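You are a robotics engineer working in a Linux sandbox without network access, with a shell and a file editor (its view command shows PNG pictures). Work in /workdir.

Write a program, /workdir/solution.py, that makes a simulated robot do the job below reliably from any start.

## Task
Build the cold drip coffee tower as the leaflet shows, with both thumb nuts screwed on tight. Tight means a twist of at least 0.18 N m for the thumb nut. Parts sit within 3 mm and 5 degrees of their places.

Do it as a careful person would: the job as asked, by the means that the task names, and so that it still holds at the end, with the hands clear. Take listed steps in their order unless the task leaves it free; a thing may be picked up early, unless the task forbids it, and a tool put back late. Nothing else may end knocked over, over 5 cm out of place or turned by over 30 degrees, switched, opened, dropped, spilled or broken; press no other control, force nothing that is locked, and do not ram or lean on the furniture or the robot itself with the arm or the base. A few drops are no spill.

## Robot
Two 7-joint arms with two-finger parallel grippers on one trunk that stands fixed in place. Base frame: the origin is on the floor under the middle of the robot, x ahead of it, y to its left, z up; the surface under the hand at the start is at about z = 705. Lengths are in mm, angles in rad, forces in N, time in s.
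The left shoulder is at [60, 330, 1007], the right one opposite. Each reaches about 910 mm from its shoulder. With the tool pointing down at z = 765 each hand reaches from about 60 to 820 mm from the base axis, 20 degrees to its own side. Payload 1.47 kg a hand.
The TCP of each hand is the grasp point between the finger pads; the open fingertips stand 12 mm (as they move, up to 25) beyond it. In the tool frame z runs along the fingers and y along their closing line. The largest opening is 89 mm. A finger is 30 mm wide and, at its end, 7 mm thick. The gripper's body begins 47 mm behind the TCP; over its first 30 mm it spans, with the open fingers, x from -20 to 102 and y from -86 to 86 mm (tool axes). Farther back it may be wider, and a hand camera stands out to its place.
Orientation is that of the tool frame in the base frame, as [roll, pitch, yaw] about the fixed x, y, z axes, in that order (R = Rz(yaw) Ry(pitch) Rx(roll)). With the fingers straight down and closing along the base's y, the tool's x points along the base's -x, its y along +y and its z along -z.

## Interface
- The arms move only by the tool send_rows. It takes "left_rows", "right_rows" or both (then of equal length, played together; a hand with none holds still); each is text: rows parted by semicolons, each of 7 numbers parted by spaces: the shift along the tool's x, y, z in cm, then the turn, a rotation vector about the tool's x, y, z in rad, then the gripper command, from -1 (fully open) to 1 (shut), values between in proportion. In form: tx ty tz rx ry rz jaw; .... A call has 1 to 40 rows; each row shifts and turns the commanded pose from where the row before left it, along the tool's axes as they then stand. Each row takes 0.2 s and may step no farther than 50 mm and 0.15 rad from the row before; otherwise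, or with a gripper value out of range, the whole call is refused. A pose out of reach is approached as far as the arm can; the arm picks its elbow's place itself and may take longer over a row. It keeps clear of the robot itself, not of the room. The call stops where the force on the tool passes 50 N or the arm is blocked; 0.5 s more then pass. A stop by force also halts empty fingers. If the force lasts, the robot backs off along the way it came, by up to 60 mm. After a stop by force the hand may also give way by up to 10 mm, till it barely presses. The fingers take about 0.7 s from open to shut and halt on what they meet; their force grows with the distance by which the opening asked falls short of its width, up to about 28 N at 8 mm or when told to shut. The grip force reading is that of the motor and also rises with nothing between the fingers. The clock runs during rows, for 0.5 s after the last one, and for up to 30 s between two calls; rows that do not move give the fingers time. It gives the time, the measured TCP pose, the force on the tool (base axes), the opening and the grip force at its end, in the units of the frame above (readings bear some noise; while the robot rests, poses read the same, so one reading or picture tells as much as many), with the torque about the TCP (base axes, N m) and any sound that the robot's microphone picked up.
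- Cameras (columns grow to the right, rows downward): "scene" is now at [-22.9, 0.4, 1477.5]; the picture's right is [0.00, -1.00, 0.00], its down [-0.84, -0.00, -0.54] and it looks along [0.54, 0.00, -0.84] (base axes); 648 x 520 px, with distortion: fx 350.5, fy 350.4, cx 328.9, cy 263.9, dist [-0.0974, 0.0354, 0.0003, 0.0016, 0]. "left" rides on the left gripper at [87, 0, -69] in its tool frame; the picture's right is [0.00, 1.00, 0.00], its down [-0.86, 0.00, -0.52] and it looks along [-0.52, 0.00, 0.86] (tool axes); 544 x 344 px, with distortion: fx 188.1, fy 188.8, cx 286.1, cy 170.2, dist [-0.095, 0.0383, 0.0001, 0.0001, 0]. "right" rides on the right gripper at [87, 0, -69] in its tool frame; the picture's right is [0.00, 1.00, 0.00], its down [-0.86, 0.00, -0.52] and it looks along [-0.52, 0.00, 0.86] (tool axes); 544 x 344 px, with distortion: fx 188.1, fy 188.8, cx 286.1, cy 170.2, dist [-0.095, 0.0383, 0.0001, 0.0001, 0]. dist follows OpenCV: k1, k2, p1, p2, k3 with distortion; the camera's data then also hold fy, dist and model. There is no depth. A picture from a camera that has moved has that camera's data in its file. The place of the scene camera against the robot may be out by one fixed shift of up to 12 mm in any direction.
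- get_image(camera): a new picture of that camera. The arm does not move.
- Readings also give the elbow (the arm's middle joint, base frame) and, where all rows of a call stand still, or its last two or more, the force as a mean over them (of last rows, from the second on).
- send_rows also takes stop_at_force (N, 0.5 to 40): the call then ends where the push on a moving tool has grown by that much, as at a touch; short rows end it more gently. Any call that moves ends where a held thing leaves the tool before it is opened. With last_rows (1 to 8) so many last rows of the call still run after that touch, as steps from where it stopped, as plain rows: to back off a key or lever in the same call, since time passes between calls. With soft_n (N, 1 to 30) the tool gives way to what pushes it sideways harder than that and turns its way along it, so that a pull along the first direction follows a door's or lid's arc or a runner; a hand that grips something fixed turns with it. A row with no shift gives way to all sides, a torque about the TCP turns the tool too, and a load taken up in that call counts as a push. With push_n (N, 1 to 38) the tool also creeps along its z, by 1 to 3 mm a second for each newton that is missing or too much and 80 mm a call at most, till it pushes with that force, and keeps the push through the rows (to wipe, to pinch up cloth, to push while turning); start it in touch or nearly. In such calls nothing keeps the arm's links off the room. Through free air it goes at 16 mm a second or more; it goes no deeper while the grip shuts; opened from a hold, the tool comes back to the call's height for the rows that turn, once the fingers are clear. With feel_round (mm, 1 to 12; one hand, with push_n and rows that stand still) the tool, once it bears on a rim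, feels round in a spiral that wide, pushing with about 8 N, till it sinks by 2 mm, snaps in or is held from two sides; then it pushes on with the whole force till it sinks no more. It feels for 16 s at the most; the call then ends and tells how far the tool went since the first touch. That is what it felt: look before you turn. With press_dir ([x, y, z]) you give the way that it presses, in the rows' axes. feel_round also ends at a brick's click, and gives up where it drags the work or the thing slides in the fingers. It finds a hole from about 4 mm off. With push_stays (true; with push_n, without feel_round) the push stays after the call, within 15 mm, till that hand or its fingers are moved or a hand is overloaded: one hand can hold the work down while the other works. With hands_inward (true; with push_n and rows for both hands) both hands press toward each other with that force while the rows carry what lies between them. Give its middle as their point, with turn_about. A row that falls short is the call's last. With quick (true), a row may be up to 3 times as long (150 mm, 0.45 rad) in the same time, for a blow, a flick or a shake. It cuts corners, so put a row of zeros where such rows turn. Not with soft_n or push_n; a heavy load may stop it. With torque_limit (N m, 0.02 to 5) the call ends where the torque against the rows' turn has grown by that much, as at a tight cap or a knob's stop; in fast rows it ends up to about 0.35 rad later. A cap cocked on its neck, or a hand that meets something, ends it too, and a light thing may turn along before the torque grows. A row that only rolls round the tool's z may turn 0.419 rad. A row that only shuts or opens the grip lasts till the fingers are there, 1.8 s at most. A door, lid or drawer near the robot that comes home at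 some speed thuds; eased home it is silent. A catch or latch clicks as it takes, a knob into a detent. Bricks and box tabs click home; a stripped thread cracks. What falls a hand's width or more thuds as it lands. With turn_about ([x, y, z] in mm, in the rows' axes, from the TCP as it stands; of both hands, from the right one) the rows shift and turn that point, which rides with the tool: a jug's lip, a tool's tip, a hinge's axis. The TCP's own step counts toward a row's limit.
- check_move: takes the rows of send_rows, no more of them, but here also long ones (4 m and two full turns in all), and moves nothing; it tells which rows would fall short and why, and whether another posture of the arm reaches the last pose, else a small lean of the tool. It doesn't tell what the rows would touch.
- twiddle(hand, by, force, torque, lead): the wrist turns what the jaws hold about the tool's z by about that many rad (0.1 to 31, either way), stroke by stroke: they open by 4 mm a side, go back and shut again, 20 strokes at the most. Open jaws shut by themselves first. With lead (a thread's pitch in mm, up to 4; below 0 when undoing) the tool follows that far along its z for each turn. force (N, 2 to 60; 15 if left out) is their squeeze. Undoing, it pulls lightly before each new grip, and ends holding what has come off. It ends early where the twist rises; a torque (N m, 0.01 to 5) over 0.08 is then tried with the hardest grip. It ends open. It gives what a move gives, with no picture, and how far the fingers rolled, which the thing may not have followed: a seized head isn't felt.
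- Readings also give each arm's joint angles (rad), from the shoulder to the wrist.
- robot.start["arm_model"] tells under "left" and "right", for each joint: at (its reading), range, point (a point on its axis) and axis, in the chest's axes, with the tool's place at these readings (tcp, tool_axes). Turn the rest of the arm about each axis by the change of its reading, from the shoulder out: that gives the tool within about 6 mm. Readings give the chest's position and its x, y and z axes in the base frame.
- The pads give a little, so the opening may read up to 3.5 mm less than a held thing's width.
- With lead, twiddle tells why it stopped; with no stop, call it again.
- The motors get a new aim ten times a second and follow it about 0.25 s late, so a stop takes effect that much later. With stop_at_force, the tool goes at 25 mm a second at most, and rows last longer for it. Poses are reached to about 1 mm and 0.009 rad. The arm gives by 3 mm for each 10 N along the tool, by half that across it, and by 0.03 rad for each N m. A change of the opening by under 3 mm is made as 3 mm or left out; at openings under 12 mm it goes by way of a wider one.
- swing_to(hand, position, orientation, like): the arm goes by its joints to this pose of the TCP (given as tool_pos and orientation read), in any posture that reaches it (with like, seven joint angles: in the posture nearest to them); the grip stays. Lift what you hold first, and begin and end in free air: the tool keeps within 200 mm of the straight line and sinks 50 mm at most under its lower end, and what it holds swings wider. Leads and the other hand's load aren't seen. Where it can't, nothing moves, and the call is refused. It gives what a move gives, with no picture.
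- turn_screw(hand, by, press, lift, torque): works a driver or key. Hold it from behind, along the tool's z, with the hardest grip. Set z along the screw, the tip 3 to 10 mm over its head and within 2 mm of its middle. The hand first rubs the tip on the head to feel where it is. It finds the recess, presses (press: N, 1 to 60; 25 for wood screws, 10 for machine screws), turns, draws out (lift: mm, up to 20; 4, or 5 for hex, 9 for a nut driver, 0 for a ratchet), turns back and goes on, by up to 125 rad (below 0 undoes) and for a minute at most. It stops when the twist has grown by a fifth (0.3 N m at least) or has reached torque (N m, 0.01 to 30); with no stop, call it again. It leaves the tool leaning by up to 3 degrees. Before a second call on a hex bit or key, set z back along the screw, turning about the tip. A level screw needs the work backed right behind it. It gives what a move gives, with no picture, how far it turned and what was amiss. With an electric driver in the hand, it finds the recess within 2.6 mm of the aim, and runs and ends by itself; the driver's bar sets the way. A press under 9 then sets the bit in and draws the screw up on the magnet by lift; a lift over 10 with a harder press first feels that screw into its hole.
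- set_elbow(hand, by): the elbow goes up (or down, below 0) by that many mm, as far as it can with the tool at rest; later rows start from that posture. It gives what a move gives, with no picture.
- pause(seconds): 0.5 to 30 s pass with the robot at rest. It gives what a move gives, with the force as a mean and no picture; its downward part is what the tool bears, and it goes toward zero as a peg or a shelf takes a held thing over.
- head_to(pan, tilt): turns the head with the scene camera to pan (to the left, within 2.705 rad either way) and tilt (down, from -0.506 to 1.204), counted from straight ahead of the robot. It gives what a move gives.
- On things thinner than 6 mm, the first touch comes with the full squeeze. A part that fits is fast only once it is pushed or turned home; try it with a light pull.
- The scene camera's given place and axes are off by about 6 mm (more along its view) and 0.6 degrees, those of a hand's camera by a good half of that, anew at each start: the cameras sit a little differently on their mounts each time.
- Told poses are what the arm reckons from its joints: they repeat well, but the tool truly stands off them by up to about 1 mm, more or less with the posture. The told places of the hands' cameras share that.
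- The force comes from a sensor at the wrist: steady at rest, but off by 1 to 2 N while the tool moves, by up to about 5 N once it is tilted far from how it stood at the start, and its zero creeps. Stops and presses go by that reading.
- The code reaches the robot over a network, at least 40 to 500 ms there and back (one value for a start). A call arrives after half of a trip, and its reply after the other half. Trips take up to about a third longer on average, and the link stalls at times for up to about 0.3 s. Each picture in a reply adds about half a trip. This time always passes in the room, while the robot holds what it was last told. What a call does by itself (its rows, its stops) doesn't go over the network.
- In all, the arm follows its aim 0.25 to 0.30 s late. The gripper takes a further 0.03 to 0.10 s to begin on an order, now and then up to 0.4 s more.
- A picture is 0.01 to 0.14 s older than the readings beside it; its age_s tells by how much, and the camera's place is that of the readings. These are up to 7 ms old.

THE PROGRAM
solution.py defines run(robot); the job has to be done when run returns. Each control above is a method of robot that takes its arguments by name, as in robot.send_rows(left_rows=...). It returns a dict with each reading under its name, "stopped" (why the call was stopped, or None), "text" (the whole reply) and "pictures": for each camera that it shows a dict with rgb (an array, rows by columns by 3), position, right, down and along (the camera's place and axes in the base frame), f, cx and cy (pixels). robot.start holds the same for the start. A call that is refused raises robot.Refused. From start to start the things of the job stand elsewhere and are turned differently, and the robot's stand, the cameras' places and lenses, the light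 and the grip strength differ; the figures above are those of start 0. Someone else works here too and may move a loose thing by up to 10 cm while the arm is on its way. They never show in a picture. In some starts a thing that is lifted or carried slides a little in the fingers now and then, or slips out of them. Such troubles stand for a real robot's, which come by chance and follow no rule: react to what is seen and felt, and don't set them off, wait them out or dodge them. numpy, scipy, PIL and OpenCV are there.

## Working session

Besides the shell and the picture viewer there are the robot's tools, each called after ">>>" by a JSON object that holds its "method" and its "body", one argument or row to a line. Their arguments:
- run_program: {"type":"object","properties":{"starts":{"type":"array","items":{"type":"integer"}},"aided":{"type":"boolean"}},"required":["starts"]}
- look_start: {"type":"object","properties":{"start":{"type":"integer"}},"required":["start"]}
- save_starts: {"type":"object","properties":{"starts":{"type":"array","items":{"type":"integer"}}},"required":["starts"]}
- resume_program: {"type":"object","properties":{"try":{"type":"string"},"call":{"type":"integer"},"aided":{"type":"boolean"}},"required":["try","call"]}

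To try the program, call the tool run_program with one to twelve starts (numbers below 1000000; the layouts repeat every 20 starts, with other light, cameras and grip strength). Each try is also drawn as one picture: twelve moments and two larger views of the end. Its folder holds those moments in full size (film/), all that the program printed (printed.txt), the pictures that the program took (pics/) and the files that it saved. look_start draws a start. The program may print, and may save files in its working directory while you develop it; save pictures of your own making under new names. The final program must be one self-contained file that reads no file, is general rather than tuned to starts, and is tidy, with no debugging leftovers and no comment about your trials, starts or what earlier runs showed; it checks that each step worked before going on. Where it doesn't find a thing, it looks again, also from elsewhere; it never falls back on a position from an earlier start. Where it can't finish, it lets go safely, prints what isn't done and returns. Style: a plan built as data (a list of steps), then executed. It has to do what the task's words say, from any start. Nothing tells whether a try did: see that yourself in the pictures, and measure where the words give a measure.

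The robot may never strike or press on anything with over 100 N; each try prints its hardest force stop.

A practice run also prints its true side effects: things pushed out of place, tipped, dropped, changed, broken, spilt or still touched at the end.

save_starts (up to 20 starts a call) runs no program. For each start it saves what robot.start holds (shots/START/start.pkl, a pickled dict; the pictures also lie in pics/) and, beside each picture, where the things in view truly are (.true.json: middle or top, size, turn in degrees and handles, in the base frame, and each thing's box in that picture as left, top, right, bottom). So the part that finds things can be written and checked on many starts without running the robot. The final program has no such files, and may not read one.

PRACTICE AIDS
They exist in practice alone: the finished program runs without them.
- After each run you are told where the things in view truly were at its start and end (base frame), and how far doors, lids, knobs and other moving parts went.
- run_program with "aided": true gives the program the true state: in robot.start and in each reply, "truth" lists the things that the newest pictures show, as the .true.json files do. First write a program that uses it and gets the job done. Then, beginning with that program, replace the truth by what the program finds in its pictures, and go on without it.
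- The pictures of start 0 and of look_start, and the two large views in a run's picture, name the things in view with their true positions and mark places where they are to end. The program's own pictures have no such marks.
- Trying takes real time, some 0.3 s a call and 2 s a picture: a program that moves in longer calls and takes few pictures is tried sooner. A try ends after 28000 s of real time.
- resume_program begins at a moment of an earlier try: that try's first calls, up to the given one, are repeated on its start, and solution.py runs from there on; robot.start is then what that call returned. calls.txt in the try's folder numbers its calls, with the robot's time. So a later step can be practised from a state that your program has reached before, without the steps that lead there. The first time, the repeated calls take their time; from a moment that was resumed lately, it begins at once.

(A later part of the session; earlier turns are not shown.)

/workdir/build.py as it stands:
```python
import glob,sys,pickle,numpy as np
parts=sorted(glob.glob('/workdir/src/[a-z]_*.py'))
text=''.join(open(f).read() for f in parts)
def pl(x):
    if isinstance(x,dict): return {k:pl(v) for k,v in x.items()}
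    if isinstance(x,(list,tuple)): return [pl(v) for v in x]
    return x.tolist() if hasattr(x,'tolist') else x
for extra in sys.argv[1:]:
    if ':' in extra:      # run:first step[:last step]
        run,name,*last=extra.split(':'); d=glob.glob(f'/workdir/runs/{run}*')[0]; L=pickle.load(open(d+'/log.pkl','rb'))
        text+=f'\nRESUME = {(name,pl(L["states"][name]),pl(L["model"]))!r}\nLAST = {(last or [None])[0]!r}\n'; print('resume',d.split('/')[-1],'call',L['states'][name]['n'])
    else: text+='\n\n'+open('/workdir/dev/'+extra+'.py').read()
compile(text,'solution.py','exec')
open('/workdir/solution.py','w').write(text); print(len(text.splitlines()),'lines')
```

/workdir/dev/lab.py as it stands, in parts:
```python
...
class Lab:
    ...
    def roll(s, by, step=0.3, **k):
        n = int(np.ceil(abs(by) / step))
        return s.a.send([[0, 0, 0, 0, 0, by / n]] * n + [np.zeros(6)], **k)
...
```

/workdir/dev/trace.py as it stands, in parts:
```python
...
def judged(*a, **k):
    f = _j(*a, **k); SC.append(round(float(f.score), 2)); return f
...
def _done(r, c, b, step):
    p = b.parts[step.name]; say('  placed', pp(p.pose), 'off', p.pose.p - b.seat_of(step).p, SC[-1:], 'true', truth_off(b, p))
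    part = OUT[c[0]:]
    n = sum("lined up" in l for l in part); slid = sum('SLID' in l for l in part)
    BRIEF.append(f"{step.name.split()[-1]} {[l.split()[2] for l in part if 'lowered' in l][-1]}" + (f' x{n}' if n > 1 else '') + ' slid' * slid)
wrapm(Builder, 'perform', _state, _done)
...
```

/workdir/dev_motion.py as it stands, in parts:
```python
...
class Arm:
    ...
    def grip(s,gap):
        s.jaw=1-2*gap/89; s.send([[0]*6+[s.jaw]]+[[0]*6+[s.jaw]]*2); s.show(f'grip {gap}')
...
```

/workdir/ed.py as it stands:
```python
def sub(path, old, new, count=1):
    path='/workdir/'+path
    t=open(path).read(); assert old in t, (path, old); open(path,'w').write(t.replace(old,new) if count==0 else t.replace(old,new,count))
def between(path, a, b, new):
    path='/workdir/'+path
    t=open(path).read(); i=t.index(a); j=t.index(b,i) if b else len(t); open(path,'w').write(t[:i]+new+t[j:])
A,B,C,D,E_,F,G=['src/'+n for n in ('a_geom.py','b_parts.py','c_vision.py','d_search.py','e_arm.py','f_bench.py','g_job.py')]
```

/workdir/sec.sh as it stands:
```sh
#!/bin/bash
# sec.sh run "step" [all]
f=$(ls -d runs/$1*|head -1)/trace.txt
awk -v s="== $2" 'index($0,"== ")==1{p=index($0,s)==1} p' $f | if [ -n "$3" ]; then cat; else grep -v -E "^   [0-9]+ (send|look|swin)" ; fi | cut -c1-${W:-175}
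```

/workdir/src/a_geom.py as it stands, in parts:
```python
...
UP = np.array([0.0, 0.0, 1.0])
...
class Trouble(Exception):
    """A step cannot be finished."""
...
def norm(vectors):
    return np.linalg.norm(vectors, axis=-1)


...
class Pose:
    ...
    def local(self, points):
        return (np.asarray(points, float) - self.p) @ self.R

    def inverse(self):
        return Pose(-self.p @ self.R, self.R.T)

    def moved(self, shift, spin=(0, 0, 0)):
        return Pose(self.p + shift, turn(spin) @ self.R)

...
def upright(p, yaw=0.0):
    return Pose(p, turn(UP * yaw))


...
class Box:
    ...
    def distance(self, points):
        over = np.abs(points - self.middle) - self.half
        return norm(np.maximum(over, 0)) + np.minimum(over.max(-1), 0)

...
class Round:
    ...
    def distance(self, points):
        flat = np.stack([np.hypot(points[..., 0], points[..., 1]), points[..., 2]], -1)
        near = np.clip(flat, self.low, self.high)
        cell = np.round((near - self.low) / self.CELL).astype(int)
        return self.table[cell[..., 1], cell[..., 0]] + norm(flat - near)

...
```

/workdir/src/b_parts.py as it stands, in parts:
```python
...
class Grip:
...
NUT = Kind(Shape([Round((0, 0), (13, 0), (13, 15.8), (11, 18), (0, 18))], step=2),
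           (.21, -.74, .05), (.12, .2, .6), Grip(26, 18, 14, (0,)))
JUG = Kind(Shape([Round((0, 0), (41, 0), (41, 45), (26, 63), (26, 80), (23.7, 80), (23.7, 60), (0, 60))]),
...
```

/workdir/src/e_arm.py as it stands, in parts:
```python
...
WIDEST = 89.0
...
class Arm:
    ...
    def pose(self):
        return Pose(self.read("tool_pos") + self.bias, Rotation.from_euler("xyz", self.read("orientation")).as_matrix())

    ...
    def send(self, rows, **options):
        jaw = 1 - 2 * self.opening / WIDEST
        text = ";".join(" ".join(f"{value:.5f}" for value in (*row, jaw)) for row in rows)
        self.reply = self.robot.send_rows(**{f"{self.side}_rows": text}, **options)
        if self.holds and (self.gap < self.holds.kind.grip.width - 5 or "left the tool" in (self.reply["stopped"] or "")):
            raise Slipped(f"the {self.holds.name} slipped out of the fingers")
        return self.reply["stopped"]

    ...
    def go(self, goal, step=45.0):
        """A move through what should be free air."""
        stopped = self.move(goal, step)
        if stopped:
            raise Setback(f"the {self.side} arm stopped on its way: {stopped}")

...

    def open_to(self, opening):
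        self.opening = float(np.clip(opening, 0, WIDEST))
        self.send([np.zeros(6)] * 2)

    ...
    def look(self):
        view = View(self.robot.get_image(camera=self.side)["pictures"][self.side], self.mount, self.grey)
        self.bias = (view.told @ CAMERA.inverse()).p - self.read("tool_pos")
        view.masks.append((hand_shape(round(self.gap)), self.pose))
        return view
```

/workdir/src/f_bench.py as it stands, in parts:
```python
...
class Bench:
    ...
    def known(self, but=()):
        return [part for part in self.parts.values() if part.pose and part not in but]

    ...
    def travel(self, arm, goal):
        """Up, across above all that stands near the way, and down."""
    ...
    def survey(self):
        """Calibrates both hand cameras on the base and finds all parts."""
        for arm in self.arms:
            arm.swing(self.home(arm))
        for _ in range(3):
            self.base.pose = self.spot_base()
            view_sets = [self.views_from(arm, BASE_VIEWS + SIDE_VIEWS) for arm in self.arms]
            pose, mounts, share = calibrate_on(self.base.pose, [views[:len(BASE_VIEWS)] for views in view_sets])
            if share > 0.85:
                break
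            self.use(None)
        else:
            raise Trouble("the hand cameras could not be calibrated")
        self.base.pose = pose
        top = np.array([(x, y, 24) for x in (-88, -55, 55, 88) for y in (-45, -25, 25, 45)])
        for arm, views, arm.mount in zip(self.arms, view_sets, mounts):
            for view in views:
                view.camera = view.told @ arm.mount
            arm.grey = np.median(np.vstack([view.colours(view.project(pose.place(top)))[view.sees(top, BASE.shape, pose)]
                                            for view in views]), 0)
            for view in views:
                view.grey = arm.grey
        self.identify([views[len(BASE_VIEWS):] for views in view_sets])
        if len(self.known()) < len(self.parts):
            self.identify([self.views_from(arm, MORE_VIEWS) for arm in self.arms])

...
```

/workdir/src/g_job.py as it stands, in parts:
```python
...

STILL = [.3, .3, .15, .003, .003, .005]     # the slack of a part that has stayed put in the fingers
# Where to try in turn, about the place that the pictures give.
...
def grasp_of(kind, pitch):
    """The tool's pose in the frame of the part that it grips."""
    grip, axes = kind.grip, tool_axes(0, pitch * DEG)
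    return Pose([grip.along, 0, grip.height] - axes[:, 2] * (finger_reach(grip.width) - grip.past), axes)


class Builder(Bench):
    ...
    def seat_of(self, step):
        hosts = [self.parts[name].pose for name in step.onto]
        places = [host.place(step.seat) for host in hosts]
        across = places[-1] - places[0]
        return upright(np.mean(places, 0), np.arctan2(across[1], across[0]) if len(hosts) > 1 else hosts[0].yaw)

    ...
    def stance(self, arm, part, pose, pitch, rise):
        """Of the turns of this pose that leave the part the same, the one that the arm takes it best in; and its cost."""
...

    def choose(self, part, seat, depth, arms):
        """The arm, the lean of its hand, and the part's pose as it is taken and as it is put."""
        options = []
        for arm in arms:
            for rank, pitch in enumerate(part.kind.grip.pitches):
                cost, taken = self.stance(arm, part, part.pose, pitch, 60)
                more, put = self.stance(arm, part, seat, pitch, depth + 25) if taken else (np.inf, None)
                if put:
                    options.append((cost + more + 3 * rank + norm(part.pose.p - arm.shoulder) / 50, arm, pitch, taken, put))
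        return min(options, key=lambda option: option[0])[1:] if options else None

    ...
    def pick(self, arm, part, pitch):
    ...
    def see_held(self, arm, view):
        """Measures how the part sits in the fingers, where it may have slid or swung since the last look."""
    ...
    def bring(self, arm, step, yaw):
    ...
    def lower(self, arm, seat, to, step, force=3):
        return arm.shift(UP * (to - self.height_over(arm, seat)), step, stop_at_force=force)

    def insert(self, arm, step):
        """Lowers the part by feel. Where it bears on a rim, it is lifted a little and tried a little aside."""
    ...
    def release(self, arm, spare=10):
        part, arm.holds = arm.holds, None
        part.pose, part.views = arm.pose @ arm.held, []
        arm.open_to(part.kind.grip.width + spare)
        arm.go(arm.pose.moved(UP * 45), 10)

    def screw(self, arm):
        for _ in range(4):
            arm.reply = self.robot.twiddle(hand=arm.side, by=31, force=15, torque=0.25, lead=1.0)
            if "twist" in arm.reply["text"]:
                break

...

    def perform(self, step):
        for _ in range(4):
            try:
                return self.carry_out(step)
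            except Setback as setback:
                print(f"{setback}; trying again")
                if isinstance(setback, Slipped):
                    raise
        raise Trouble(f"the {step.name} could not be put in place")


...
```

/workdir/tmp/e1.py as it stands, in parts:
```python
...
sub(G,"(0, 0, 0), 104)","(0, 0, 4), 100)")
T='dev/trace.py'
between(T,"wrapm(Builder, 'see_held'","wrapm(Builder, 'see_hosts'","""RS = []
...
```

```bash
cd /workdir && cat > tmp/e2.py <<'EOF'
import sys; sys.path.insert(0,'/workdir')
from ed import *
sub(B,"Grip(26, 18, 14, (0,))","Grip(26, 18, 12, (0,))")
sub(E_,"    def open_to(self","""    def roll(self, by, step, **options):
        \"\"\"Turns the hand about its own axis, clockwise. Tells whether the twist rose to its limit.\"\"\"
        count = int(abs(by) / step) + 1
        return "torque" in (self.send([np.r_[np.zeros(5), by / count]] * count + [np.zeros(6)], **options) or "")

    def open_to(self""")
between(G,"    def screw(self","    def perform(","""    def screw(self, arm, step):
        \"\"\"Runs the nut down stroke by stroke, squares the post that it has dragged round, and tightens it.\"\"\"
        middle, floor, left = (arm.pose @ arm.held).p[:2], self.seat_of(step).p[2], THREAD

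        def regrip(heading):
            arm.open_to(NUT.grip.width + 8)
            arm.roll(arm.pose.yaw - heading, 0.4)
            arm.held = grasp_of(NUT, 0).inverse()
            arm.go(upright((*middle, floor + max(left, 0)), heading) @ grasp_of(NUT, 0))
            arm.open_to(0)

        for _ in range(26):
            heading = arm.pose.yaw
            hard = arm.roll(heading + 1.3, 0.25, torque_limit=0.08)
            if hard and left < 3:
                break
            if hard:        # cocked on the thread
                arm.roll(-1.0, 0.2)
            left -= (heading - arm.pose.yaw) / (2 * np.pi) * LEAD
            regrip(1.3)
        else:
            raise Trouble(f"the {step.name} does not run down")
        left = 0
        regrip(-0.3)
        arm.roll(-0.8, 0.1)                         # the post follows to the other end of its play
        arm.roll(0.05, 0.03)                        # and back to the middle,
        arm.send([np.zeros(6)] * 5, push_n=5)       # where a push holds it
        arm.roll(1.3, 0.1, push_n=5, torque_limit=0.1)
        for limit in (0.25, 0.25, 0.22, 0.2):
            regrip(0.5)
            if arm.roll(1.0, 0.08, torque_limit=limit):
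                return
        raise Trouble(f"the {step.name} could not be made tight")

    def hand_over(self, part, step):
        \"\"\"Sets a part down where the arm that reaches its place can take it.\"\"\"
        for ahead, aside in ((-120, 0), (-130, 50), (-130, -50), (120, 0), (-170, 0)):
            spot = upright(self.base.pose.p + [ahead, aside, 0])
            if any(other.kind.shape.distance(other.pose.local(spot.p + UP * 10)) < 45 for other in self.known([part])):
                continue
            there, onward = self.choose(part, part.pose, spot, 10), self.choose(part, spot, self.seat_of(step), step.depth)
            if there and onward:
                arm, pitch, part.pose, put = there
                self.pick(arm, part, pitch)
                self.travel(arm, put.moved(UP * 40) @ arm.held.inverse())
                self.see_held(arm, self.look(arm))
                arm.go(put.moved(UP * 12) @ arm.held.inverse())
                self.lower(arm, spot, -3, 1.0)
                return self.release(arm)
        raise Trouble(f"the {step.name} is out of reach")

    def carry_out(self, step):
        part = self.parts[step.name]
        if not self.choose(part, part.pose, self.seat_of(step), step.depth):
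            self.hand_over(part, step)
        arm, pitch, part.pose, put = self.choose(part, part.pose, self.seat_of(step), step.depth)
        self.pick(arm, part, pitch)
        self.bring(arm, step, put.yaw)
        self.insert(arm, step)
        if step.ending == "screw":
            self.screw(arm, step)
        self.release(arm, 4 if step.ending == "drop" else 10)
        part.pose, part.placed = upright((*part.pose.p[:2], self.seat_of(step).p[2]), part.pose.yaw), True
        arm.open_to(WIDEST)
        view = self.look(arm)
        part.pose, part.views = judged(part.kind, [view], part.pose, [2, 2, .5, .005, .005, .05]).pose, [view]

""")
sub(G,"def choose(self, part, seat, depth, arms):","def choose(self, part, start, seat, depth):")
sub(G,"for arm in arms:\n            for rank","for arm in self.arms:\n            for rank")
sub(G,"self.stance(arm, part, part.pose, pitch, 60)","self.stance(arm, part, start, pitch, 60)")
sub(G,"norm(part.pose.p - arm.shoulder) / 50","norm(start.p - arm.shoulder) / 50")
sub(G,"STILL = [","THREAD, LEAD = 8.0, 1.25                    # how far a nut runs down, in all and in one turn\nSTILL = [")
sub('dev/trace.py',"""    BRIEF.append(""","""    if step.ending == 'screw': BRIEF.append(str([l.split("torque_limit': ")[1][:4] for l in part if 'torque_limit' in l][-2:]) + f" {sum('torque_limit' in l for l in part)} strokes")
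    BRIEF.append(""")
EOF
python3 tmp/e2.py && python3 build.py trace
```

```text
1281 lines
```

>>> {"method": "run_program", "body": {
  "starts": [2,3,4,5,6,7,8,15],
  "aided": true
}}

```text
start 2: the program ran to its end; ended at 279 s after 174 calls; force stops 0; side effects: none; picture: runs/024_start2/film.png
truly, at the start (base frame, mm): tower base middle [503.0, 16.0, 717.0], turned -102.0 degrees; long post middle [536.0, -180.0, 792.0], turned -81.0 degrees; short post middle [558.0, -319.0, 762.0], turned -81.0 degrees; long post middle [547.0, -249.0, 792.0], turned -81.0 degrees; short post middle [569.0, -388.0, 762.0], turned -81.0 degrees; drip jug middle [623.0, 200.0, 749.0], turned -88.0 degrees; jug funnel middle [440.0, 199.0, 719.0], turned -88.0 degrees; cup shelf middle [322.0, -146.0, 721.0], turned 79.0 degrees; grounds cup middle [623.0, 302.0, 741.0], turned -88.0 degrees; sieve disc middle [524.0, 348.0, 734.0], turned -88.0 degrees; cup lid middle [436.0, 294.0, 719.0], turned -88.0 degrees; flask shelf middle [467.0, -257.0, 723.0], turned -81.0 degrees; water flask middle [614.0, 403.0, 761.0], turned -88.0 degrees; valve needle middle [530.0, 249.0, 775.0], turned -88.0 degrees; flask lid middle [432.0, 389.0, 719.0], turned -88.0 degrees; thumb nut middle [405.0, -409.0, 718.0], turned -81.0 degrees
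truly, at the end (base frame, mm): tower base middle [503.0, 16.0, 717.0], turned -102.0 degrees; long post middle [518.0, 84.0, 797.0], turned -12.0 degrees; short post middle [558.0, -319.0, 762.0], turned -81.0 degrees; long post middle [488.0, -52.0, 797.0], turned 78.0 degrees; short post middle [569.0, -388.0, 762.0], turned -81.0 degrees; drip jug middle [503.0, 16.0, 763.0], turned -116.0 degrees; jug funnel middle [502.0, 16.0, 806.0], turned -111.0 degrees; cup shelf middle [329.0, -143.0, 720.0], turned 80.0 degrees; grounds cup middle [623.0, 302.0, 741.0], turned -88.0 degrees; sieve disc middle [524.0, 348.0, 734.0], turned -88.0 degrees; cup lid middle [436.0, 294.0, 719.0], turned -88.0 degrees; flask shelf middle [467.0, -257.0, 723.0], turned -81.0 degrees; water flask middle [614.0, 403.0, 761.0], turned -88.0 degrees; valve needle middle [530.0, 249.0, 775.0], turned -88.0 degrees; flask lid middle [432.0, 389.0, 719.0], turned -88.0 degrees; thumb nut middle [405.0, -409.0, 718.0], turned -81.0 degrees
the cup shelf slipped out of the fingers; trying again
 line 665, in move
    stopped = self.send(rows[first:first + 40], **options)
  File "solution.py", line 653, in send
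    raise Slipped(f"the {self.holds.name} slipped out of the fingers")
<run_path>.Slipped: the cup shelf slipped out of the fingers

jug -1.2, funnel 0.7, post -0.2, post -1.1 x2

start 3: the program ran to its end; ended at 400 s after 228 calls; force stops 0; side effects: none; picture: runs/024_start3/film.png
truly, at the start (base frame, mm): tower base middle [491.0, -140.0, 717.0], turned -80.0 degrees; long post middle [600.0, -337.0, 792.0], turned -86.0 degrees; short post middle [609.0, -477.0, 762.0], turned -86.0 degrees; long post middle [605.0, -407.0, 792.0], turned -86.0 degrees; short post middle [614.0, -546.0, 762.0], turned -86.0 degrees; drip jug middle [562.0, 53.0, 749.0], turned -85.0 degrees; jug funnel middle [379.0, 45.0, 719.0], turned -85.0 degrees; cup shelf middle [352.0, -393.0, 718.0], turned -87.0 degrees; grounds cup middle [558.0, 155.0, 741.0], turned -85.0 degrees; sieve disc middle [457.0, 197.0, 734.0], turned -85.0 degrees; cup lid middle [372.0, 140.0, 719.0], turned -85.0 degrees; flask shelf middle [525.0, -407.0, 723.0], turned -86.0 degrees; water flask middle [546.0, 256.0, 761.0], turned -85.0 degrees; valve needle middle [468.0, 98.0, 775.0], turned -85.0 degrees; flask lid middle [364.0, 234.0, 719.0], turned -85.0 degrees; thumb nut middle [449.0, -552.0, 718.0], turned -86.0 degrees
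truly, at the end (base frame, mm): tower base middle [491.0, -140.0, 717.0], turned -80.0 degrees; long post middle [503.0, -210.0, 797.0], turned 9.0 degrees; short post middle [609.0, -477.0, 762.0], turned -86.0 degrees; long post middle [479.0, -72.0, 797.0], turned -80.0 degrees; short post middle [614.0, -546.0, 762.0], turned -86.0 degrees; drip jug middle [492.0, -140.0, 763.0], turned -101.0 degrees; jug funnel middle [492.0, -141.0, 806.0], turned -91.0 degrees; cup shelf middle [352.0, -393.0, 718.0], turned -87.0 degrees; grounds cup middle [558.0, 155.0, 741.0], turned -85.0 degrees; sieve disc middle [457.0, 197.0, 734.0], turned -85.0 degrees; cup lid middle [372.0, 140.0, 719.0], turned -85.0 degrees; flask shelf middle [525.0, -407.0, 723.0], turned -86.0 degrees; water flask middle [546.0, 256.0, 761.0], turned -85.0 degrees; valve needle middle [468.0, 98.0, 775.0], turned -85.0 degrees; flask lid middle [364.0, 234.0, 719.0], turned -85.0 degrees; thumb nut middle [449.0, -552.0, 718.0], turned -86.0 degrees
solution.py", line 1163, in carry_out
    self.hand_over(part, step)
    ~~~~~~~~~~~~~~^^^^^^^^^^^^
  File "solution.py", line 1158, in hand_over
    raise Trouble(f"the {step.name} is out of reach")
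<run_path>.Trouble: the cup shelf is out of reach

jug -1.2, funnel -0.8, post -0.8, post -1.1 x16

start 4: the program ran to its end; ended at 275 s after 162 calls; force stops 0; side effects: none; picture: runs/024_start4/film.png
truly, at the start (base frame, mm): tower base middle [495.0, -155.0, 717.0], turned -88.0 degrees; long post middle [588.0, -345.0, 792.0], turned -92.0 degrees; short post middle [583.0, -485.0, 762.0], turned -92.0 degrees; long post middle [586.0, -415.0, 792.0], turned -92.0 degrees; short post middle [581.0, -555.0, 762.0], turned -92.0 degrees; drip jug middle [567.0, 26.0, 749.0], turned -97.0 degrees; jug funnel middle [386.0, 56.0, 719.0], turned -97.0 degrees; cup shelf middle [360.0, -393.0, 723.0], turned 51.0 degrees; grounds cup middle [583.0, 127.0, 741.0], turned -97.0 degrees; sieve disc middle [493.0, 189.0, 734.0], turned -97.0 degrees; cup lid middle [398.0, 150.0, 719.0], turned -97.0 degrees; flask shelf middle [506.0, -408.0, 723.0], turned -92.0 degrees; water flask middle [592.0, 229.0, 761.0], turned -97.0 degrees; valve needle middle [483.0, 90.0, 775.0], turned -97.0 degrees; flask lid middle [410.0, 245.0, 719.0], turned -97.0 degrees; thumb nut middle [416.0, -545.0, 718.0], turned -92.0 degrees
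truly, at the end (base frame, mm): tower base middle [495.0, -155.0, 717.0], turned -88.0 degrees; long post middle [493.0, -85.0, 797.0], turned 2.0 degrees; short post middle [583.0, -485.0, 762.0], turned -92.0 degrees; long post middle [497.0, -225.0, 797.0], turned 2.0 degrees; short post middle [581.0, -555.0, 762.0], turned -92.0 degrees; drip jug middle [494.0, -155.0, 763.0], turned -122.0 degrees; jug funnel middle [494.0, -155.0, 806.0], turned -111.0 degrees; cup shelf middle [360.0, -393.0, 723.0], turned 51.0 degrees; grounds cup middle [583.0, 127.0, 741.0], turned -97.0 degrees; sieve disc middle [493.0, 189.0, 734.0], turned -97.0 degrees; cup lid middle [398.0, 150.0, 719.0], turned -97.0 degrees; flask shelf middle [506.0, -408.0, 723.0], turned -92.0 degrees; water flask middle [592.0, 229.0, 761.0], turned -97.0 degrees; valve needle middle [483.0, 90.0, 775.0], turned -97.0 degrees; flask lid middle [410.0, 245.0, 719.0], turned -97.0 degrees; thumb nut middle [416.0, -545.0, 718.0], turned -92.0 degrees
solution.py", line 1163, in carry_out
    self.hand_over(part, step)
    ~~~~~~~~~~~~~~^^^^^^^^^^^^
  File "solution.py", line 1158, in hand_over
    raise Trouble(f"the {step.name} is out of reach")
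<run_path>.Trouble: the cup shelf is out of reach

jug -1.9, funnel 0.7, post 0.2 x2, post -0.0

start 5: the program ran to its end; ended at 1366 s after 687 calls; force stops 0; side effects: none; picture: runs/024_start5/film.png
truly, at the start (base frame, mm): tower base middle [426.0, -156.0, 717.0], turned -93.0 degrees; long post middle [476.0, -324.0, 792.0], turned -91.0 degrees; short post middle [475.0, -464.0, 762.0], turned -91.0 degrees; long post middle [475.0, -394.0, 792.0], turned -91.0 degrees; short post middle [474.0, -534.0, 762.0], turned -91.0 degrees; drip jug middle [493.0, 39.0, 749.0], turned -95.0 degrees; jug funnel middle [311.0, 63.0, 719.0], turned -95.0 degrees; cup shelf middle [243.0, -294.0, 721.0], turned -57.0 degrees; grounds cup middle [506.0, 140.0, 741.0], turned -95.0 degrees; sieve disc middle [414.0, 199.0, 734.0], turned -95.0 degrees; cup lid middle [320.0, 157.0, 719.0], turned -95.0 degrees; flask shelf middle [396.0, -388.0, 723.0], turned -91.0 degrees; water flask middle [512.0, 242.0, 761.0], turned -95.0 degrees; valve needle middle [408.0, 100.0, 775.0], turned -95.0 degrees; flask lid middle [329.0, 252.0, 719.0], turned -95.0 degrees; thumb nut middle [309.0, -526.0, 718.0], turned -91.0 degrees
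truly, at the end (base frame, mm): tower base middle [426.0, -156.0, 717.0], turned -93.0 degrees; long post middle [429.0, -86.0, 797.0], turned -3.0 degrees; short post middle [423.0, -225.0, 919.0], turned 86.0 degrees; long post middle [423.0, -226.0, 797.0], turned -3.0 degrees; short post middle [429.0, -87.0, 919.0], turned -5.0 degrees; drip jug middle [427.0, -156.0, 763.0], turned -126.0 degrees; jug funnel middle [426.0, -156.0, 806.0], turned -110.0 degrees; cup shelf middle [426.0, -156.0, 860.0], turned -93.0 degrees; grounds cup middle [425.0, -156.0, 868.0], turned -172.0 degrees; cup lid middle [425.0, -157.0, 903.0], turned -129.0 degrees; flask shelf middle [426.0, -156.0, 957.0], turned 87.0 degrees; water flask middle [427.0, -156.0, 993.0], turned -141.0 degrees; valve needle middle [427.0, -156.0, 1011.0], turned -130.0 degrees; flask lid middle [427.0, -157.0, 1048.0], turned -167.0 degrees; thumb nut middle [423.0, -225.0, 972.0], turned -62.0 degrees; thumb nut middle [429.0, -87.0, 972.0], turned -50.0 degrees
jug -1.4, funnel -0.3, post -1.1 x6, post -0.5 x2, shelf 0.5, cup 1.0, disc 11.9, lid -0.4, post -0.6, post 0.6, shelf -0.4, ['0.1}', '0.25'] 17 strokes, nut 7.6, ['0.1}', '0.25'] 17 strokes, nut 8.0, flask -0.8, needle -1.5, lid -1.2

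start 6: the program ran to its end; ended at 1131 s after 705 calls; force stops 0; side effects: none; picture: runs/024_start6/film.png
truly, at the start (base frame, mm): tower base middle [446.0, -96.0, 717.0], turned -96.0 degrees; long post middle [535.0, -296.0, 792.0], turned -94.0 degrees; short post middle [525.0, -436.0, 762.0], turned -94.0 degrees; long post middle [530.0, -366.0, 792.0], turned -94.0 degrees; short post middle [520.0, -505.0, 762.0], turned -94.0 degrees; drip jug middle [523.0, 103.0, 749.0], turned -86.0 degrees; jug funnel middle [340.0, 98.0, 719.0], turned -86.0 degrees; cup shelf middle [347.0, -366.0, 722.0], turned 82.0 degrees; grounds cup middle [521.0, 205.0, 741.0], turned -86.0 degrees; sieve disc middle [421.0, 249.0, 734.0], turned -86.0 degrees; cup lid middle [334.0, 193.0, 719.0], turned -86.0 degrees; flask shelf middle [451.0, -355.0, 723.0], turned -94.0 degrees; water flask middle [510.0, 306.0, 761.0], turned -86.0 degrees; valve needle middle [430.0, 150.0, 775.0], turned -86.0 degrees; flask lid middle [328.0, 288.0, 719.0], turned -86.0 degrees; thumb nut middle [356.0, -489.0, 718.0], turned -94.0 degrees
truly, at the end (base frame, mm): tower base middle [446.0, -96.0, 717.0], turned -96.0 degrees; long post middle [454.0, -27.0, 797.0], turned -7.0 degrees; short post middle [454.0, -27.0, 919.0], turned -7.0 degrees; long post middle [439.0, -166.0, 797.0], turned 173.0 degrees; short post middle [439.0, -166.0, 919.0], turned 82.0 degrees; drip jug middle [445.0, -96.0, 763.0], turned -115.0 degrees; jug funnel middle [446.0, -96.0, 806.0], turned -107.0 degrees; cup shelf middle [446.0, -96.0, 860.0], turned -96.0 degrees; grounds cup middle [447.0, -96.0, 868.0], turned -170.0 degrees; cup lid middle [447.0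, -96.0, 903.0], turned -130.0 degrees; flask shelf middle [446.0, -97.0, 957.0], turned -96.0 degrees; water flask middle [446.0, -98.0, 993.0], turned -90.0 degrees; valve needle middle [447.0, -98.0, 1011.0], turned -118.0 degrees; flask lid middle [447.0, -98.0, 1048.0], turned -170.0 degrees; thumb nut middle [454.0, -27.0, 972.0], turned -60.0 degrees; thumb nut middle [439.0, -166.0, 972.0], turned -83.0 degrees
the jug funnel was not where it had been; trying again
jug -0.9, funnel 0.2, post -1.5 x2, post -0.4, shelf -1.2, cup -0.5, disc 10.7, lid 0.7, post -0.4, post 1.0 slid, shelf 0.1 x6, ['0.1}', '0.25'] 18 strokes, nut 7.8, ['0.1}', '0.25'] 17 strokes, nut 8.2, flask -1.0, needle -1.1, lid -1.4

start 7: the program ran to its end; ended at 114 s after 58 calls; force stops 0; side effects: none; picture: runs/024_start7/film.png
truly, at the start (base frame, mm): tower base middle [470.0, 14.0, 717.0], turned -96.0 degrees; long post middle [537.0, -170.0, 792.0], turned -90.0 degrees; short post middle [538.0, -310.0, 762.0], turned -90.0 degrees; long post middle [538.0, -240.0, 792.0], turned -90.0 degrees; short post middle [538.0, -380.0, 762.0], turned -90.0 degrees; drip jug middle [556.0, 198.0, 749.0], turned -91.0 degrees; jug funnel middle [373.0, 210.0, 719.0], turned -91.0 degrees; cup shelf middle [351.0, -198.0, 723.0], turned 91.0 degrees; grounds cup middle [562.0, 300.0, 741.0], turned -91.0 degrees; sieve disc middle [466.0, 352.0, 734.0], turned -91.0 degrees; cup lid middle [375.0, 304.0, 719.0], turned -91.0 degrees; flask shelf middle [458.0, -235.0, 723.0], turned -90.0 degrees; water flask middle [561.0, 402.0, 761.0], turned -91.0 degrees; valve needle middle [467.0, 253.0, 775.0], turned -91.0 degrees; flask lid middle [377.0,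 399.0, 719.0], turned -91.0 degrees; thumb nut middle [373.0, -376.0, 718.0], turned -90.0 degrees
truly, at the end (base frame, mm): tower base middle [470.0, 14.0, 717.0], turned -96.0 degrees; long post middle [537.0, -170.0, 792.0], turned -90.0 degrees; short post middle [538.0, -310.0, 762.0], turned -90.0 degrees; long post middle [538.0, -240.0, 792.0], turned -90.0 degrees; short post middle [538.0, -380.0, 762.0], turned -90.0 degrees; drip jug middle [553.0, 196.0, 749.0], turned -95.0 degrees; jug funnel middle [373.0, 210.0, 719.0], turned -91.0 degrees; cup shelf middle [351.0, -198.0, 723.0], turned 91.0 degrees; grounds cup middle [562.0, 300.0, 741.0], turned -91.0 degrees; sieve disc middle [466.0, 352.0, 734.0], turned -91.0 degrees; cup lid middle [375.0, 304.0, 719.0], turned -91.0 degrees; flask shelf middle [458.0, -235.0, 723.0], turned -90.0 degrees; water flask middle [561.0, 402.0, 761.0], turned -91.0 degrees; valve needle middle [467.0, 253.0, 775.0], turned -91.0 degrees; flask lid middle [377.0, 399.0, 719.0], turned -91.0 degrees; thumb nut middle [373.0, -376.0, 718.0], turned -90.0 degrees
the drip jug slipped out of the fingers; trying again
, line 665, in move
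    stopped = self.send(rows[first:first + 40], **options)
  File "solution.py", line 653, in send
    raise Slipped(f"the {self.holds.name} slipped out of the fingers")
<run_path>.Slipped: the drip jug slipped out of the fingers

start 8: the program ran to its end; ended at 1190 s after 691 calls; force stops 0; side effects: none; picture: runs/024_start8/film.png
truly, at the start (base frame, mm): tower base middle [425.0, -81.0, 717.0], turned -88.0 degrees; long post middle [479.0, -272.0, 792.0], turned -83.0 degrees; short post middle [495.0, -411.0, 762.0], turned -83.0 degrees; long post middle [487.0, -342.0, 792.0], turned -83.0 degrees; short post middle [503.0, -481.0, 762.0], turned -83.0 degrees; drip jug middle [489.0, 109.0, 749.0], turned -84.0 degrees; jug funnel middle [306.0, 96.0, 719.0], turned -84.0 degrees; cup shelf middle [278.0, -229.0, 721.0], turned 94.0 degrees; grounds cup middle [481.0, 211.0, 741.0], turned -84.0 degrees; sieve disc middle [379.0, 250.0, 734.0], turned -84.0 degrees; cup lid middle [295.0, 191.0, 719.0], turned -84.0 degrees; flask shelf middle [407.0, -346.0, 723.0], turned -83.0 degrees; water flask middle [466.0, 312.0, 761.0], turned -84.0 degrees; valve needle middle [393.0, 152.0, 775.0], turned -84.0 degrees; flask lid middle [285.0, 285.0, 719.0], turned -84.0 degrees; thumb nut middle [339.0, -495.0, 718.0], turned -83.0 degrees
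truly, at the end (base frame, mm): tower base middle [425.0, -81.0, 717.0], turned -88.0 degrees; long post middle [422.0, -11.0, 797.0], turned 1.0 degrees; short post middle [423.0, -11.0, 919.0], turned 1.0 degrees; long post middle [427.0, -150.0, 797.0], turned 1.0 degrees; short post middle [427.0, -150.0, 919.0], turned 89.0 degrees; drip jug middle [424.0, -80.0, 763.0], turned -118.0 degrees; jug funnel middle [424.0, -80.0, 806.0], turned -82.0 degrees; cup shelf middle [424.0, -81.0, 860.0], turned 92.0 degrees; grounds cup middle [425.0, -81.0, 868.0], turned -64.0 degrees; cup lid middle [425.0, -81.0, 903.0], turned -141.0 degrees; flask shelf middle [424.0, -81.0, 957.0], turned 92.0 degrees; water flask middle [424.0, -82.0, 993.0], turned -124.0 degrees; valve needle middle [424.0, -82.0, 1011.0], turned -117.0 degrees; flask lid middle [423.0, -81.0, 1048.0], turned 176.0 degrees; thumb nut middle [427.0, -150.0, 972.0], turned -54.0 degrees; thumb nut middle [423.0, -11.0, 972.0], turned -39.0 degrees
the water flask was not where it had been; trying again
jug -0.7, funnel 0.4, post -2.5, post -1.9 x2, shelf 0.1, cup -0.4, disc 11.1, lid -0.3, post -1.7, post -0.8, shelf -1.2 x4, ['0.1}', '0.25'] 17 strokes, nut 5.8, ['0.1}', '0.25'] 17 strokes, nut 7.6, flask 0.2, needle 0.9, lid -0.5

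start 15: the program ran to its end; ended at 609 s after 402 calls; force stops 0; side effects: cd up0 is still touched; picture: runs/024_start15/film.png
truly, at the start (base frame, mm): tower base middle [573.0, 15.0, 717.0], turned -102.0 degrees; long post middle [655.0, -178.0, 792.0], turned -83.0 degrees; short post middle [672.0, -317.0, 762.0], turned -83.0 degrees; long post middle [664.0, -248.0, 792.0], turned -83.0 degrees; short post middle [680.0, -387.0, 762.0], turned -83.0 degrees; drip jug middle [632.0, 196.0, 749.0], turned -93.0 degrees; jug funnel middle [449.0, 212.0, 719.0], turned -93.0 degrees; cup shelf middle [453.0, -270.0, 723.0], turned -48.0 degrees; grounds cup middle [641.0, 297.0, 741.0], turned -93.0 degrees; sieve disc middle [547.0, 352.0, 734.0], turned -93.0 degrees; cup lid middle [454.0, 307.0, 719.0], turned -93.0 degrees; flask shelf middle [584.0, -252.0, 723.0], turned -83.0 degrees; water flask middle [643.0, 399.0, 761.0], turned -93.0 degrees; valve needle middle [544.0, 253.0, 775.0], turned -93.0 degrees; flask lid middle [459.0, 402.0, 719.0], turned -93.0 degrees; thumb nut middle [515.0, -401.0, 718.0], turned -83.0 degrees
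truly, at the end (base frame, mm): tower base middle [573.0, 15.0, 717.0], turned -102.0 degrees; long post middle [588.0, 84.0, 798.0], turned -12.0 degrees; short post middle [559.0, -52.0, 923.0], turned 76.0 degrees; long post middle [559.0, -53.0, 798.0], turned 76.0 degrees; short post middle [680.0, -387.0, 762.0], turned -83.0 degrees; drip jug middle [573.0, 16.0, 763.0], turned -118.0 degrees; jug funnel middle [573.0, 16.0, 806.0], turned -119.0 degrees; cup shelf middle [574.0, 15.0, 860.0], turned 78.0 degrees; grounds cup middle [575.0, 16.0, 868.0], turned -146.0 degrees; sieve disc middle [574.0, 17.0, 865.0], turned -111.0 degrees; cup lid middle [574.0, 16.0, 903.0], turned -130.0 degrees; flask shelf middle [584.0, -252.0, 723.0], turned -83.0 degrees; water flask middle [643.0, 399.0, 761.0], turned -93.0 degrees; valve needle middle [544.0, 253.0, 775.0], turned -93.0 degrees; flask lid middle [459.0, 402.0, 719.0], turned -93.0 degrees; thumb nut middle [515.0, -401.0, 718.0], turned -83.0 degrees
 1167, in carry_out
    self.insert(arm, step)
    ~~~~~~~~~~~^^^^^^^^^^^
  File "solution.py", line 1101, in insert
    raise Trouble(f"the {step.name} does not go into its place")
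<run_path>.Trouble: the first short post does not go into its place

jug -0.3, funnel 1.5, post -1.7 x3, post -0.9, shelf -0.2, cup 0.5, disc 10.8, lid 0.5
```

```bash
cd /workdir && W=200 ./sec.sh 024_start2 "cup shelf" all | head -24; W=200 ./sec.sh 024_start7 "drip jug" all | head -22; grep -h -i "thud\|TEXT" runs/024*/trace.txt | cut -c1-250 | head
```

```text
== cup shelf at call 161
  choose ('right', 0, 79, 78)
  choose ('right', 0, 79, 78)
   162 send r [516.5  83.9 926.9] F[-0.1 -0.1 -0.5] T[ 30. -10.  10.] gap 88.4 j6 1.2 el 1218   
   163 send r [331.1 -87.8 925.8] F[-0.1 -0.9 -0.4] T[130. -30.  20.] gap 88.4 j6 1.0 el 1293   
   164 send r [331.8 -88.6 833.5] F[ 0.4 -0.5  0. ] T[90. 50. 10.] gap 88.4 j6 0.7 el 1302   
   165 send r [331.7 -88.3 833.6] F[ 0.1 -0.6 -0.3] T[100.  10.  10.] gap 48.4 j6 0.7 el 1302   
   166 look
  track cup shelf True moved [-0.2  0.1 -0.4] [ 323.1 -146.5  714.7] y79.3 t[-2.3  6.3] [0.46, 0.46, 0.23, 0.45] true [-0.9 -0.2  0.3] 6
   167 send r [331.4 -88.2 762.6] F[ 0.2 -0.3 -0.5] T[50. 30. 20.] gap 48.4 j6 0.5 el 1288 {'stop_at_force': 6}  
   168 look
  track cup shelf True moved [ 0.  -0.1 -0. ] [ 323.1 -146.6  714.7] y79.3 t[-2.1  6.2] [0.46, 0.29, 0.14, 0.19] true [-0.9 -0.   0.3] 6
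   169 send r [332.  -88.8 735.7] F[ 0.  -0.6 -0.4] T[100. -10.  20.] gap 48.4 j6 0.5 el 1275 {'stop_at_force': 6}  
   170 look
  track cup shelf True moved [ 0.1 -0.2 -0.3] [ 323.2 -146.8  714.4] y79.3 t[-1.9  6.2] [0.36, 0.2, 0.33, 0.21] true [-1.   0.2  0.6] 6
   171 send r [332.1 -89.  735.8] F[ 0.2 -0.6 -0.2] T[90.  0. 30.] gap 32.0 j6 0.5 el 1275   
   172 look
   173 send r [333.  -89.1 760.4] F[ 0.3 -0.6 -0.8] T[120.  40.  10.] gap 32.0 j6 0.5 el 1286   
   174 send r [332.7 -88.2 877.6] F[ 0.3 -0.7 -0.6] T[90. 20. 10.] gap 0.0 j6 0.9 el 1296  stopped in row 3 (right hand): the held thing left the tool; the commanded  
Traceback (most recent call last):
  File "solution.py", line 1276, in run
    _run(spy)
    ~~~~^^^^^
  File "solution.py", line 1191, in run
== drip jug at call 45
  choose ('left', 30, -43, -6)
  choose ('left', 30, -43, -6)
   46 send r [ 381.1 -384.8 1089.5] F[-0.1  0.2 -0.5] T[-10. -20. -10.] gap 88.9 j6 1.3 el 1270   
   47 swin r [ 379.9 -385.3 1089.5] F[-0.1  0.  -0.4] T[ 20. -30. -10.] gap 88.9 j6 1.3 el 1270   
   48 send l [552.1 202.2 894.3] F[-0.3 -0.4  0.3] T[120. -10.  30.] gap 88.9 j6 0.4 el 1299   
   49 send l [552.1 202.3 894.3] F[-0.2 -0.5  0.2] T[120.   0.  30.] gap 68.0 j6 0.4 el 1299   
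   50 look
  track drip jug True moved [-0.1  0.   0. ] [554.5 198.3 708.7] y-37.2 t[ 0.1 -0. ] [0.66, 0.68, 0.17] true [ 1.5 -0.3  0.3] 0
   51 send l [551.4 201.8 827. ] F[ 0.  -0.6  0.2] T[130.  20.  20.] gap 68.0 j6 0.2 el 1284 {'stop_at_force': 6}  
   52 look
  track drip jug True moved [-0.   0.2  0.1] [554.5 198.5 708.8] y-41.0 t[ 0.1 -0. ] [0.61, 0.63, 0.18] true [ 1.5 -0.5  0.2] 0
   53 send l [552.  201.2 799.3] F[-0.1 -0.6  0.3] T[140.  10.  30.] gap 68.0 j6 0.2 el 1274 {'stop_at_force': 6}  
   54 look
  track drip jug True moved [0.  0.  0.2] [554.5 198.5 708.9] y-40.8 t[ 0.1 -0. ] [0.57, 0.57, 0.15] true [ 1.4 -0.5  0.1] 0
   55 send l [551.4 201.3 798.3] F[-0.5 -0.5  0. ] T[80. 20. 20.] gap 51.7 j6 0.2 el 1274   
   56 look
   57 send l [551.9 201.4 823.9] F[-0.1 -0.4 -0.7] T[100.  10.  10.] gap 51.7 j6 0.2 el 1283   
   58 send l [551.9 202.  948.2] F[ 0.  -1.   0.4] T[180.  40.  30.] gap 6.8 j6 0.5 el 1303  stopped in row 4 (left hand): the held thing left the tool; the commanded p 
      TEXT heard: thud | stopped in row 4 (left hand): the held thing left the tool; the commanded pose is now the measured one
Traceback (most recent call last):
  File "solution.py", line 1276, in run
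      TEXT heard: thud | stopped in row 4 (left hand): the held thing left the tool; the commanded pose is now the measured one
```

```bash
cd /workdir && ./sec.sh 024_start3 "second long" | head -32 | cut -c1-150; ./sec.sh 024_start15 "first short" | head -42 | cut -c1-150
```

```text
== second long post at call 130
  choose ('right', 0, 3, 10)
  choose ('right', 0, 3, 10)
  track second long post True moved [-0.1  0.  -0.1] [ 604.6 -406.1  708.9] y2.6 t[-0.  -0.3] [0.5, 0.15, 0.5] true [ 0.5 -0.6  0.9] 0
  track second long post True moved [-0.1 -0.1 -0. ] [ 604.4 -406.1  708.9] y2.4 t[ 0.  -0.3] [0.49, 0.06, 0.19] true [ 0.6 -0.5  0.9] 0
  track second long post True moved [-0.1 -0.1  0.1] [ 604.3 -406.2  709. ] y2.6 t[-0.  -0.3] [0.45, 0.05, 0.05] true [ 0.7 -0.4  0.8] 0
  held d [0. 0. 0.] [0. 0. 0.] is [479.4 -71.4 773.7] y9.5 t[0. 0.] 0.8 0.81  true [0.6 0.3 1. ] 0
  seat d [ 0.   0.  -0.1] [479.6 -71.2 714.6] y99.5 t[0. 0.] 
  held d [0. 0. 0.] [0. 0. 0.] is [478.9 -71.5 748.4] y9.4 t[0. 0.] 0.77 0.77  true [1.1 0.5 1.3] 0
  seat d [-0.1 -0.   0. ] [479.5 -71.2 714.7] y99.5 t[0. 0.] 
  held d [0. 0. 0.] [0. 0. 0.] is [479.3 -71.4 736.1] y9.4 t[0. 0.] 0.72 0.73  true [0.7 0.3 1.7] 0
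  seat d [-0.1  0.1  0.1] [479.5 -71.1 714.8] y99.5 t[0. 0.] 
  lined up, off [ 0.  -0.3  0.5]
  lowered to 11.6 for -2.5 STOP
  held d [0. 0. 0.] [0. 0. 0.] is [479.8 -71.  732. ] y9.4 t[0. 0.] 0.66 0.67  true [ 1.2 -0.1  1.8] 0
  lined up, off [0.4 0.4 0. ]
  lowered to 11.9 for -2.5 STOP
  held d [0. 0. 0.] [0. 0. 0.] is [479.1 -70.5 731.7] y9.4 t[0. 0.] 0.7 0.71  true [0.9 0.4 1. ] 0
  lined up, off [0.1 0.  0.7]
  lowered to 11.4 for -2.5 STOP
  held d [0. 0. 0.] [0. 0. 0.] is [479.7 -71.6 732.2] y9.4 t[0. 0.] 0.68 0.71  true [0.3 0.5 1.5] 0
  lined up, off [ 0.3 -0.2  0.1]
  lowered to 12.2 for -2.5 STOP
  held d [0. 0. 0.] [0. 0. 0.] is [479.8 -70.1 731.6] y9.4 t[0. 0.] 0.63 0.64  true [0.2 0.  1.1] 0
  lined up, off [-0.2 -0.1 -0.3]
  lowered to 13.0 for -2.5 STOP
  held d [0. 0. 0.] [0. 0. 0.] is [480.6 -71.1 731.5] y9.4 t[0. 0.] 0.66 0.67  true [0.4 0.  1.3] 0
  lined up, off [-0.3 -0.6 -0.7]
  lowered to 11.1 for -2.5 STOP
  held d [0. 0. 0.] [0. 0. 0.] is [477.6 -72.1 731.8] y9.5 t[0. 0.] 0.7 0.71  true [0.4 0.1 1. ] 0
  lined up, off [ 0.4 -0.4  0.1]
  lowered to 11.7 for -2.5 STOP
== first short post at call 278
  choose ('right', 0, -84, 78)
  choose ('right', 0, -84, 78)
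  track first short post True moved [ 0.3 -0.1 -0.1] [ 672.3 -316.9  707.4] y-82.8 t[-0.  -0.1] [0.45, 0.3, 0.07] true [-0.3 -0.   1.1] 0
  track first short post True moved [ 0.  -0.  -0.1] [ 672.3 -316.9  707.3] y-82.9 t[-0.  -0.1] [0.38, 0.22, 0.11] true [-0.3 -0.   1.2] 0
  track first short post True moved [-0.  0. -0.] [ 672.3 -316.9  707.3] y-82.7 t[-0.1 -0. ] [0.3, 0.16, 0.07] true [-0.2 -0.   1.2] 0
  held d [0. 0. 0.] [0. 0. 0.] is [559.3 -55.5 923. ] y78.0 t[0.  0.3] 0.69 0.7  true [-0.3  1.3  1.5] 0
  seat d [-0.7  0.8 -0. ] [558.6 -53.8 864.6] y77.4 t[0. 0.] 
  held d [0. 0. 0.] [0. 0. 0.] is [558.4 -53.7 898.9] y77.6 t[-0.  -0.1] 0.71 0.72  true [-0.3  0.8  1.6] 0
  seat d [ 0.1 -0.2  0. ] [558.7 -54.  864.6] y76.7 t[0. 0.] 
  held d [0. 0. 0.] [0. 0. 0.] is [558.5 -53.4 886.9] y76.5 t[-0.  -0.1] 0.5 0.57  true [-0.4  1.5 -1.4] 0
  seat d [-0. -0. -0.] [558.6 -54.  864.6] y76.3 t[0. 0.] 
  lined up, off [ 0.4 -0.5  0.1]
  lowered to 15.0 for -2.5 STOP
  held d [0. 0. 0.] [0. 0. 0.] is [559.1 -55.  883.4] y76.5 t[-0.  -0.1] 0.49 0.58  true [-0.1  2.1 -1.9] 0
  lined up, off [ 0.3 -0.2 -0.5]
  lowered to 3.0 for -2.5 STOP
  held d [0. 0. 0.] [0. 0. 0.] is [558.5 -54.  870.8] y76.5 t[-0.  -0.1] 0.49 0.55  true [-0.5  1.1 -1.3] 0
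  lined up, off [ 0.2 -0.1 -0. ]
  lowered to 3.0 for -2.5 STOP
  held d [0. 0. 0.] [0. 0. 0.] is [557.7 -55.1 871. ] y76.5 t[-0.  -0.1] 0.51 0.57  true [-0.7  1.2 -1.5] 0
  lined up, off [-0.6  0.6  0.4]
  lowered to 2.7 for -2.5 STOP
  held d [0. 0. 0.] [0. 0. 0.] is [557.8 -55.2 870.6] y76.5 t[-0.  -0.1] 0.5 0.58  true [-0.8  1.3 -2.1] 0
  lined up, off [ 0.4 -0.3  0.8]
  lowered to 3.0 for -2.5 STOP
  held d [0. 0. 0.] [0. 0. 0.] is [558.4 -54.2 870.4] y76.5 t[-0.  -0.1] 0.49 0.55  true [-0.4  1.4 -1.9] 0
  lined up, off [ 0.1  0.3 -0.6]
  lowered to 2.8 for -2.5 STOP
  held d [0. 0. 0.] [0. 0. 0.] is [559.  -54.3 870.6] y76.5 t[-0.  -0.1] 0.47 0.56  true [ 0.1  1.4 -2.1] 0
  lined up, off [ 0.3 -0.1 -0.7]
  lowered to 2.5 for -2.5 STOP
  held d [0. 0. 0.] [0. 0. 0.] is [558.1 -55.6 870.7] y76.5 t[-0.  -0.1] 0.48 0.54  true [-1.1  1.8 -1.2] 0
  lined up, off [-0.3 -0.1 -0. ]
  lowered to 3.0 for -2.5 STOP
  held d [0. 0. 0.] [0. 0. 0.] is [556.9 -54.1 870.2] y76.5 t[-0.  -0.1] 0.51 0.6  true [-0.9  1.2 -1.7] 0
  lined up, off [-0.3 -0.   0.4]
  lowered to 2.6 for -2.5 STOP
  held d [0. 0. 0.] [0. 0. 0.] is [558.8 -55.7 870.6] y76.5 t[-0.  -0.1] 0.47 0.55  true [-0.7  1.9 -1.1] 0
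  lined up, off [ 0.2  0.  -0.4]
  lowered to 2.7 for -2.5 STOP
  held d [0. 0. 0.] [0. 0. 0.] is [559.3 -54.1 871.3] y76.5 t[-0.  -0.1] 0.45 0.53  true [-0.3  1.2 -1.8] 0
```

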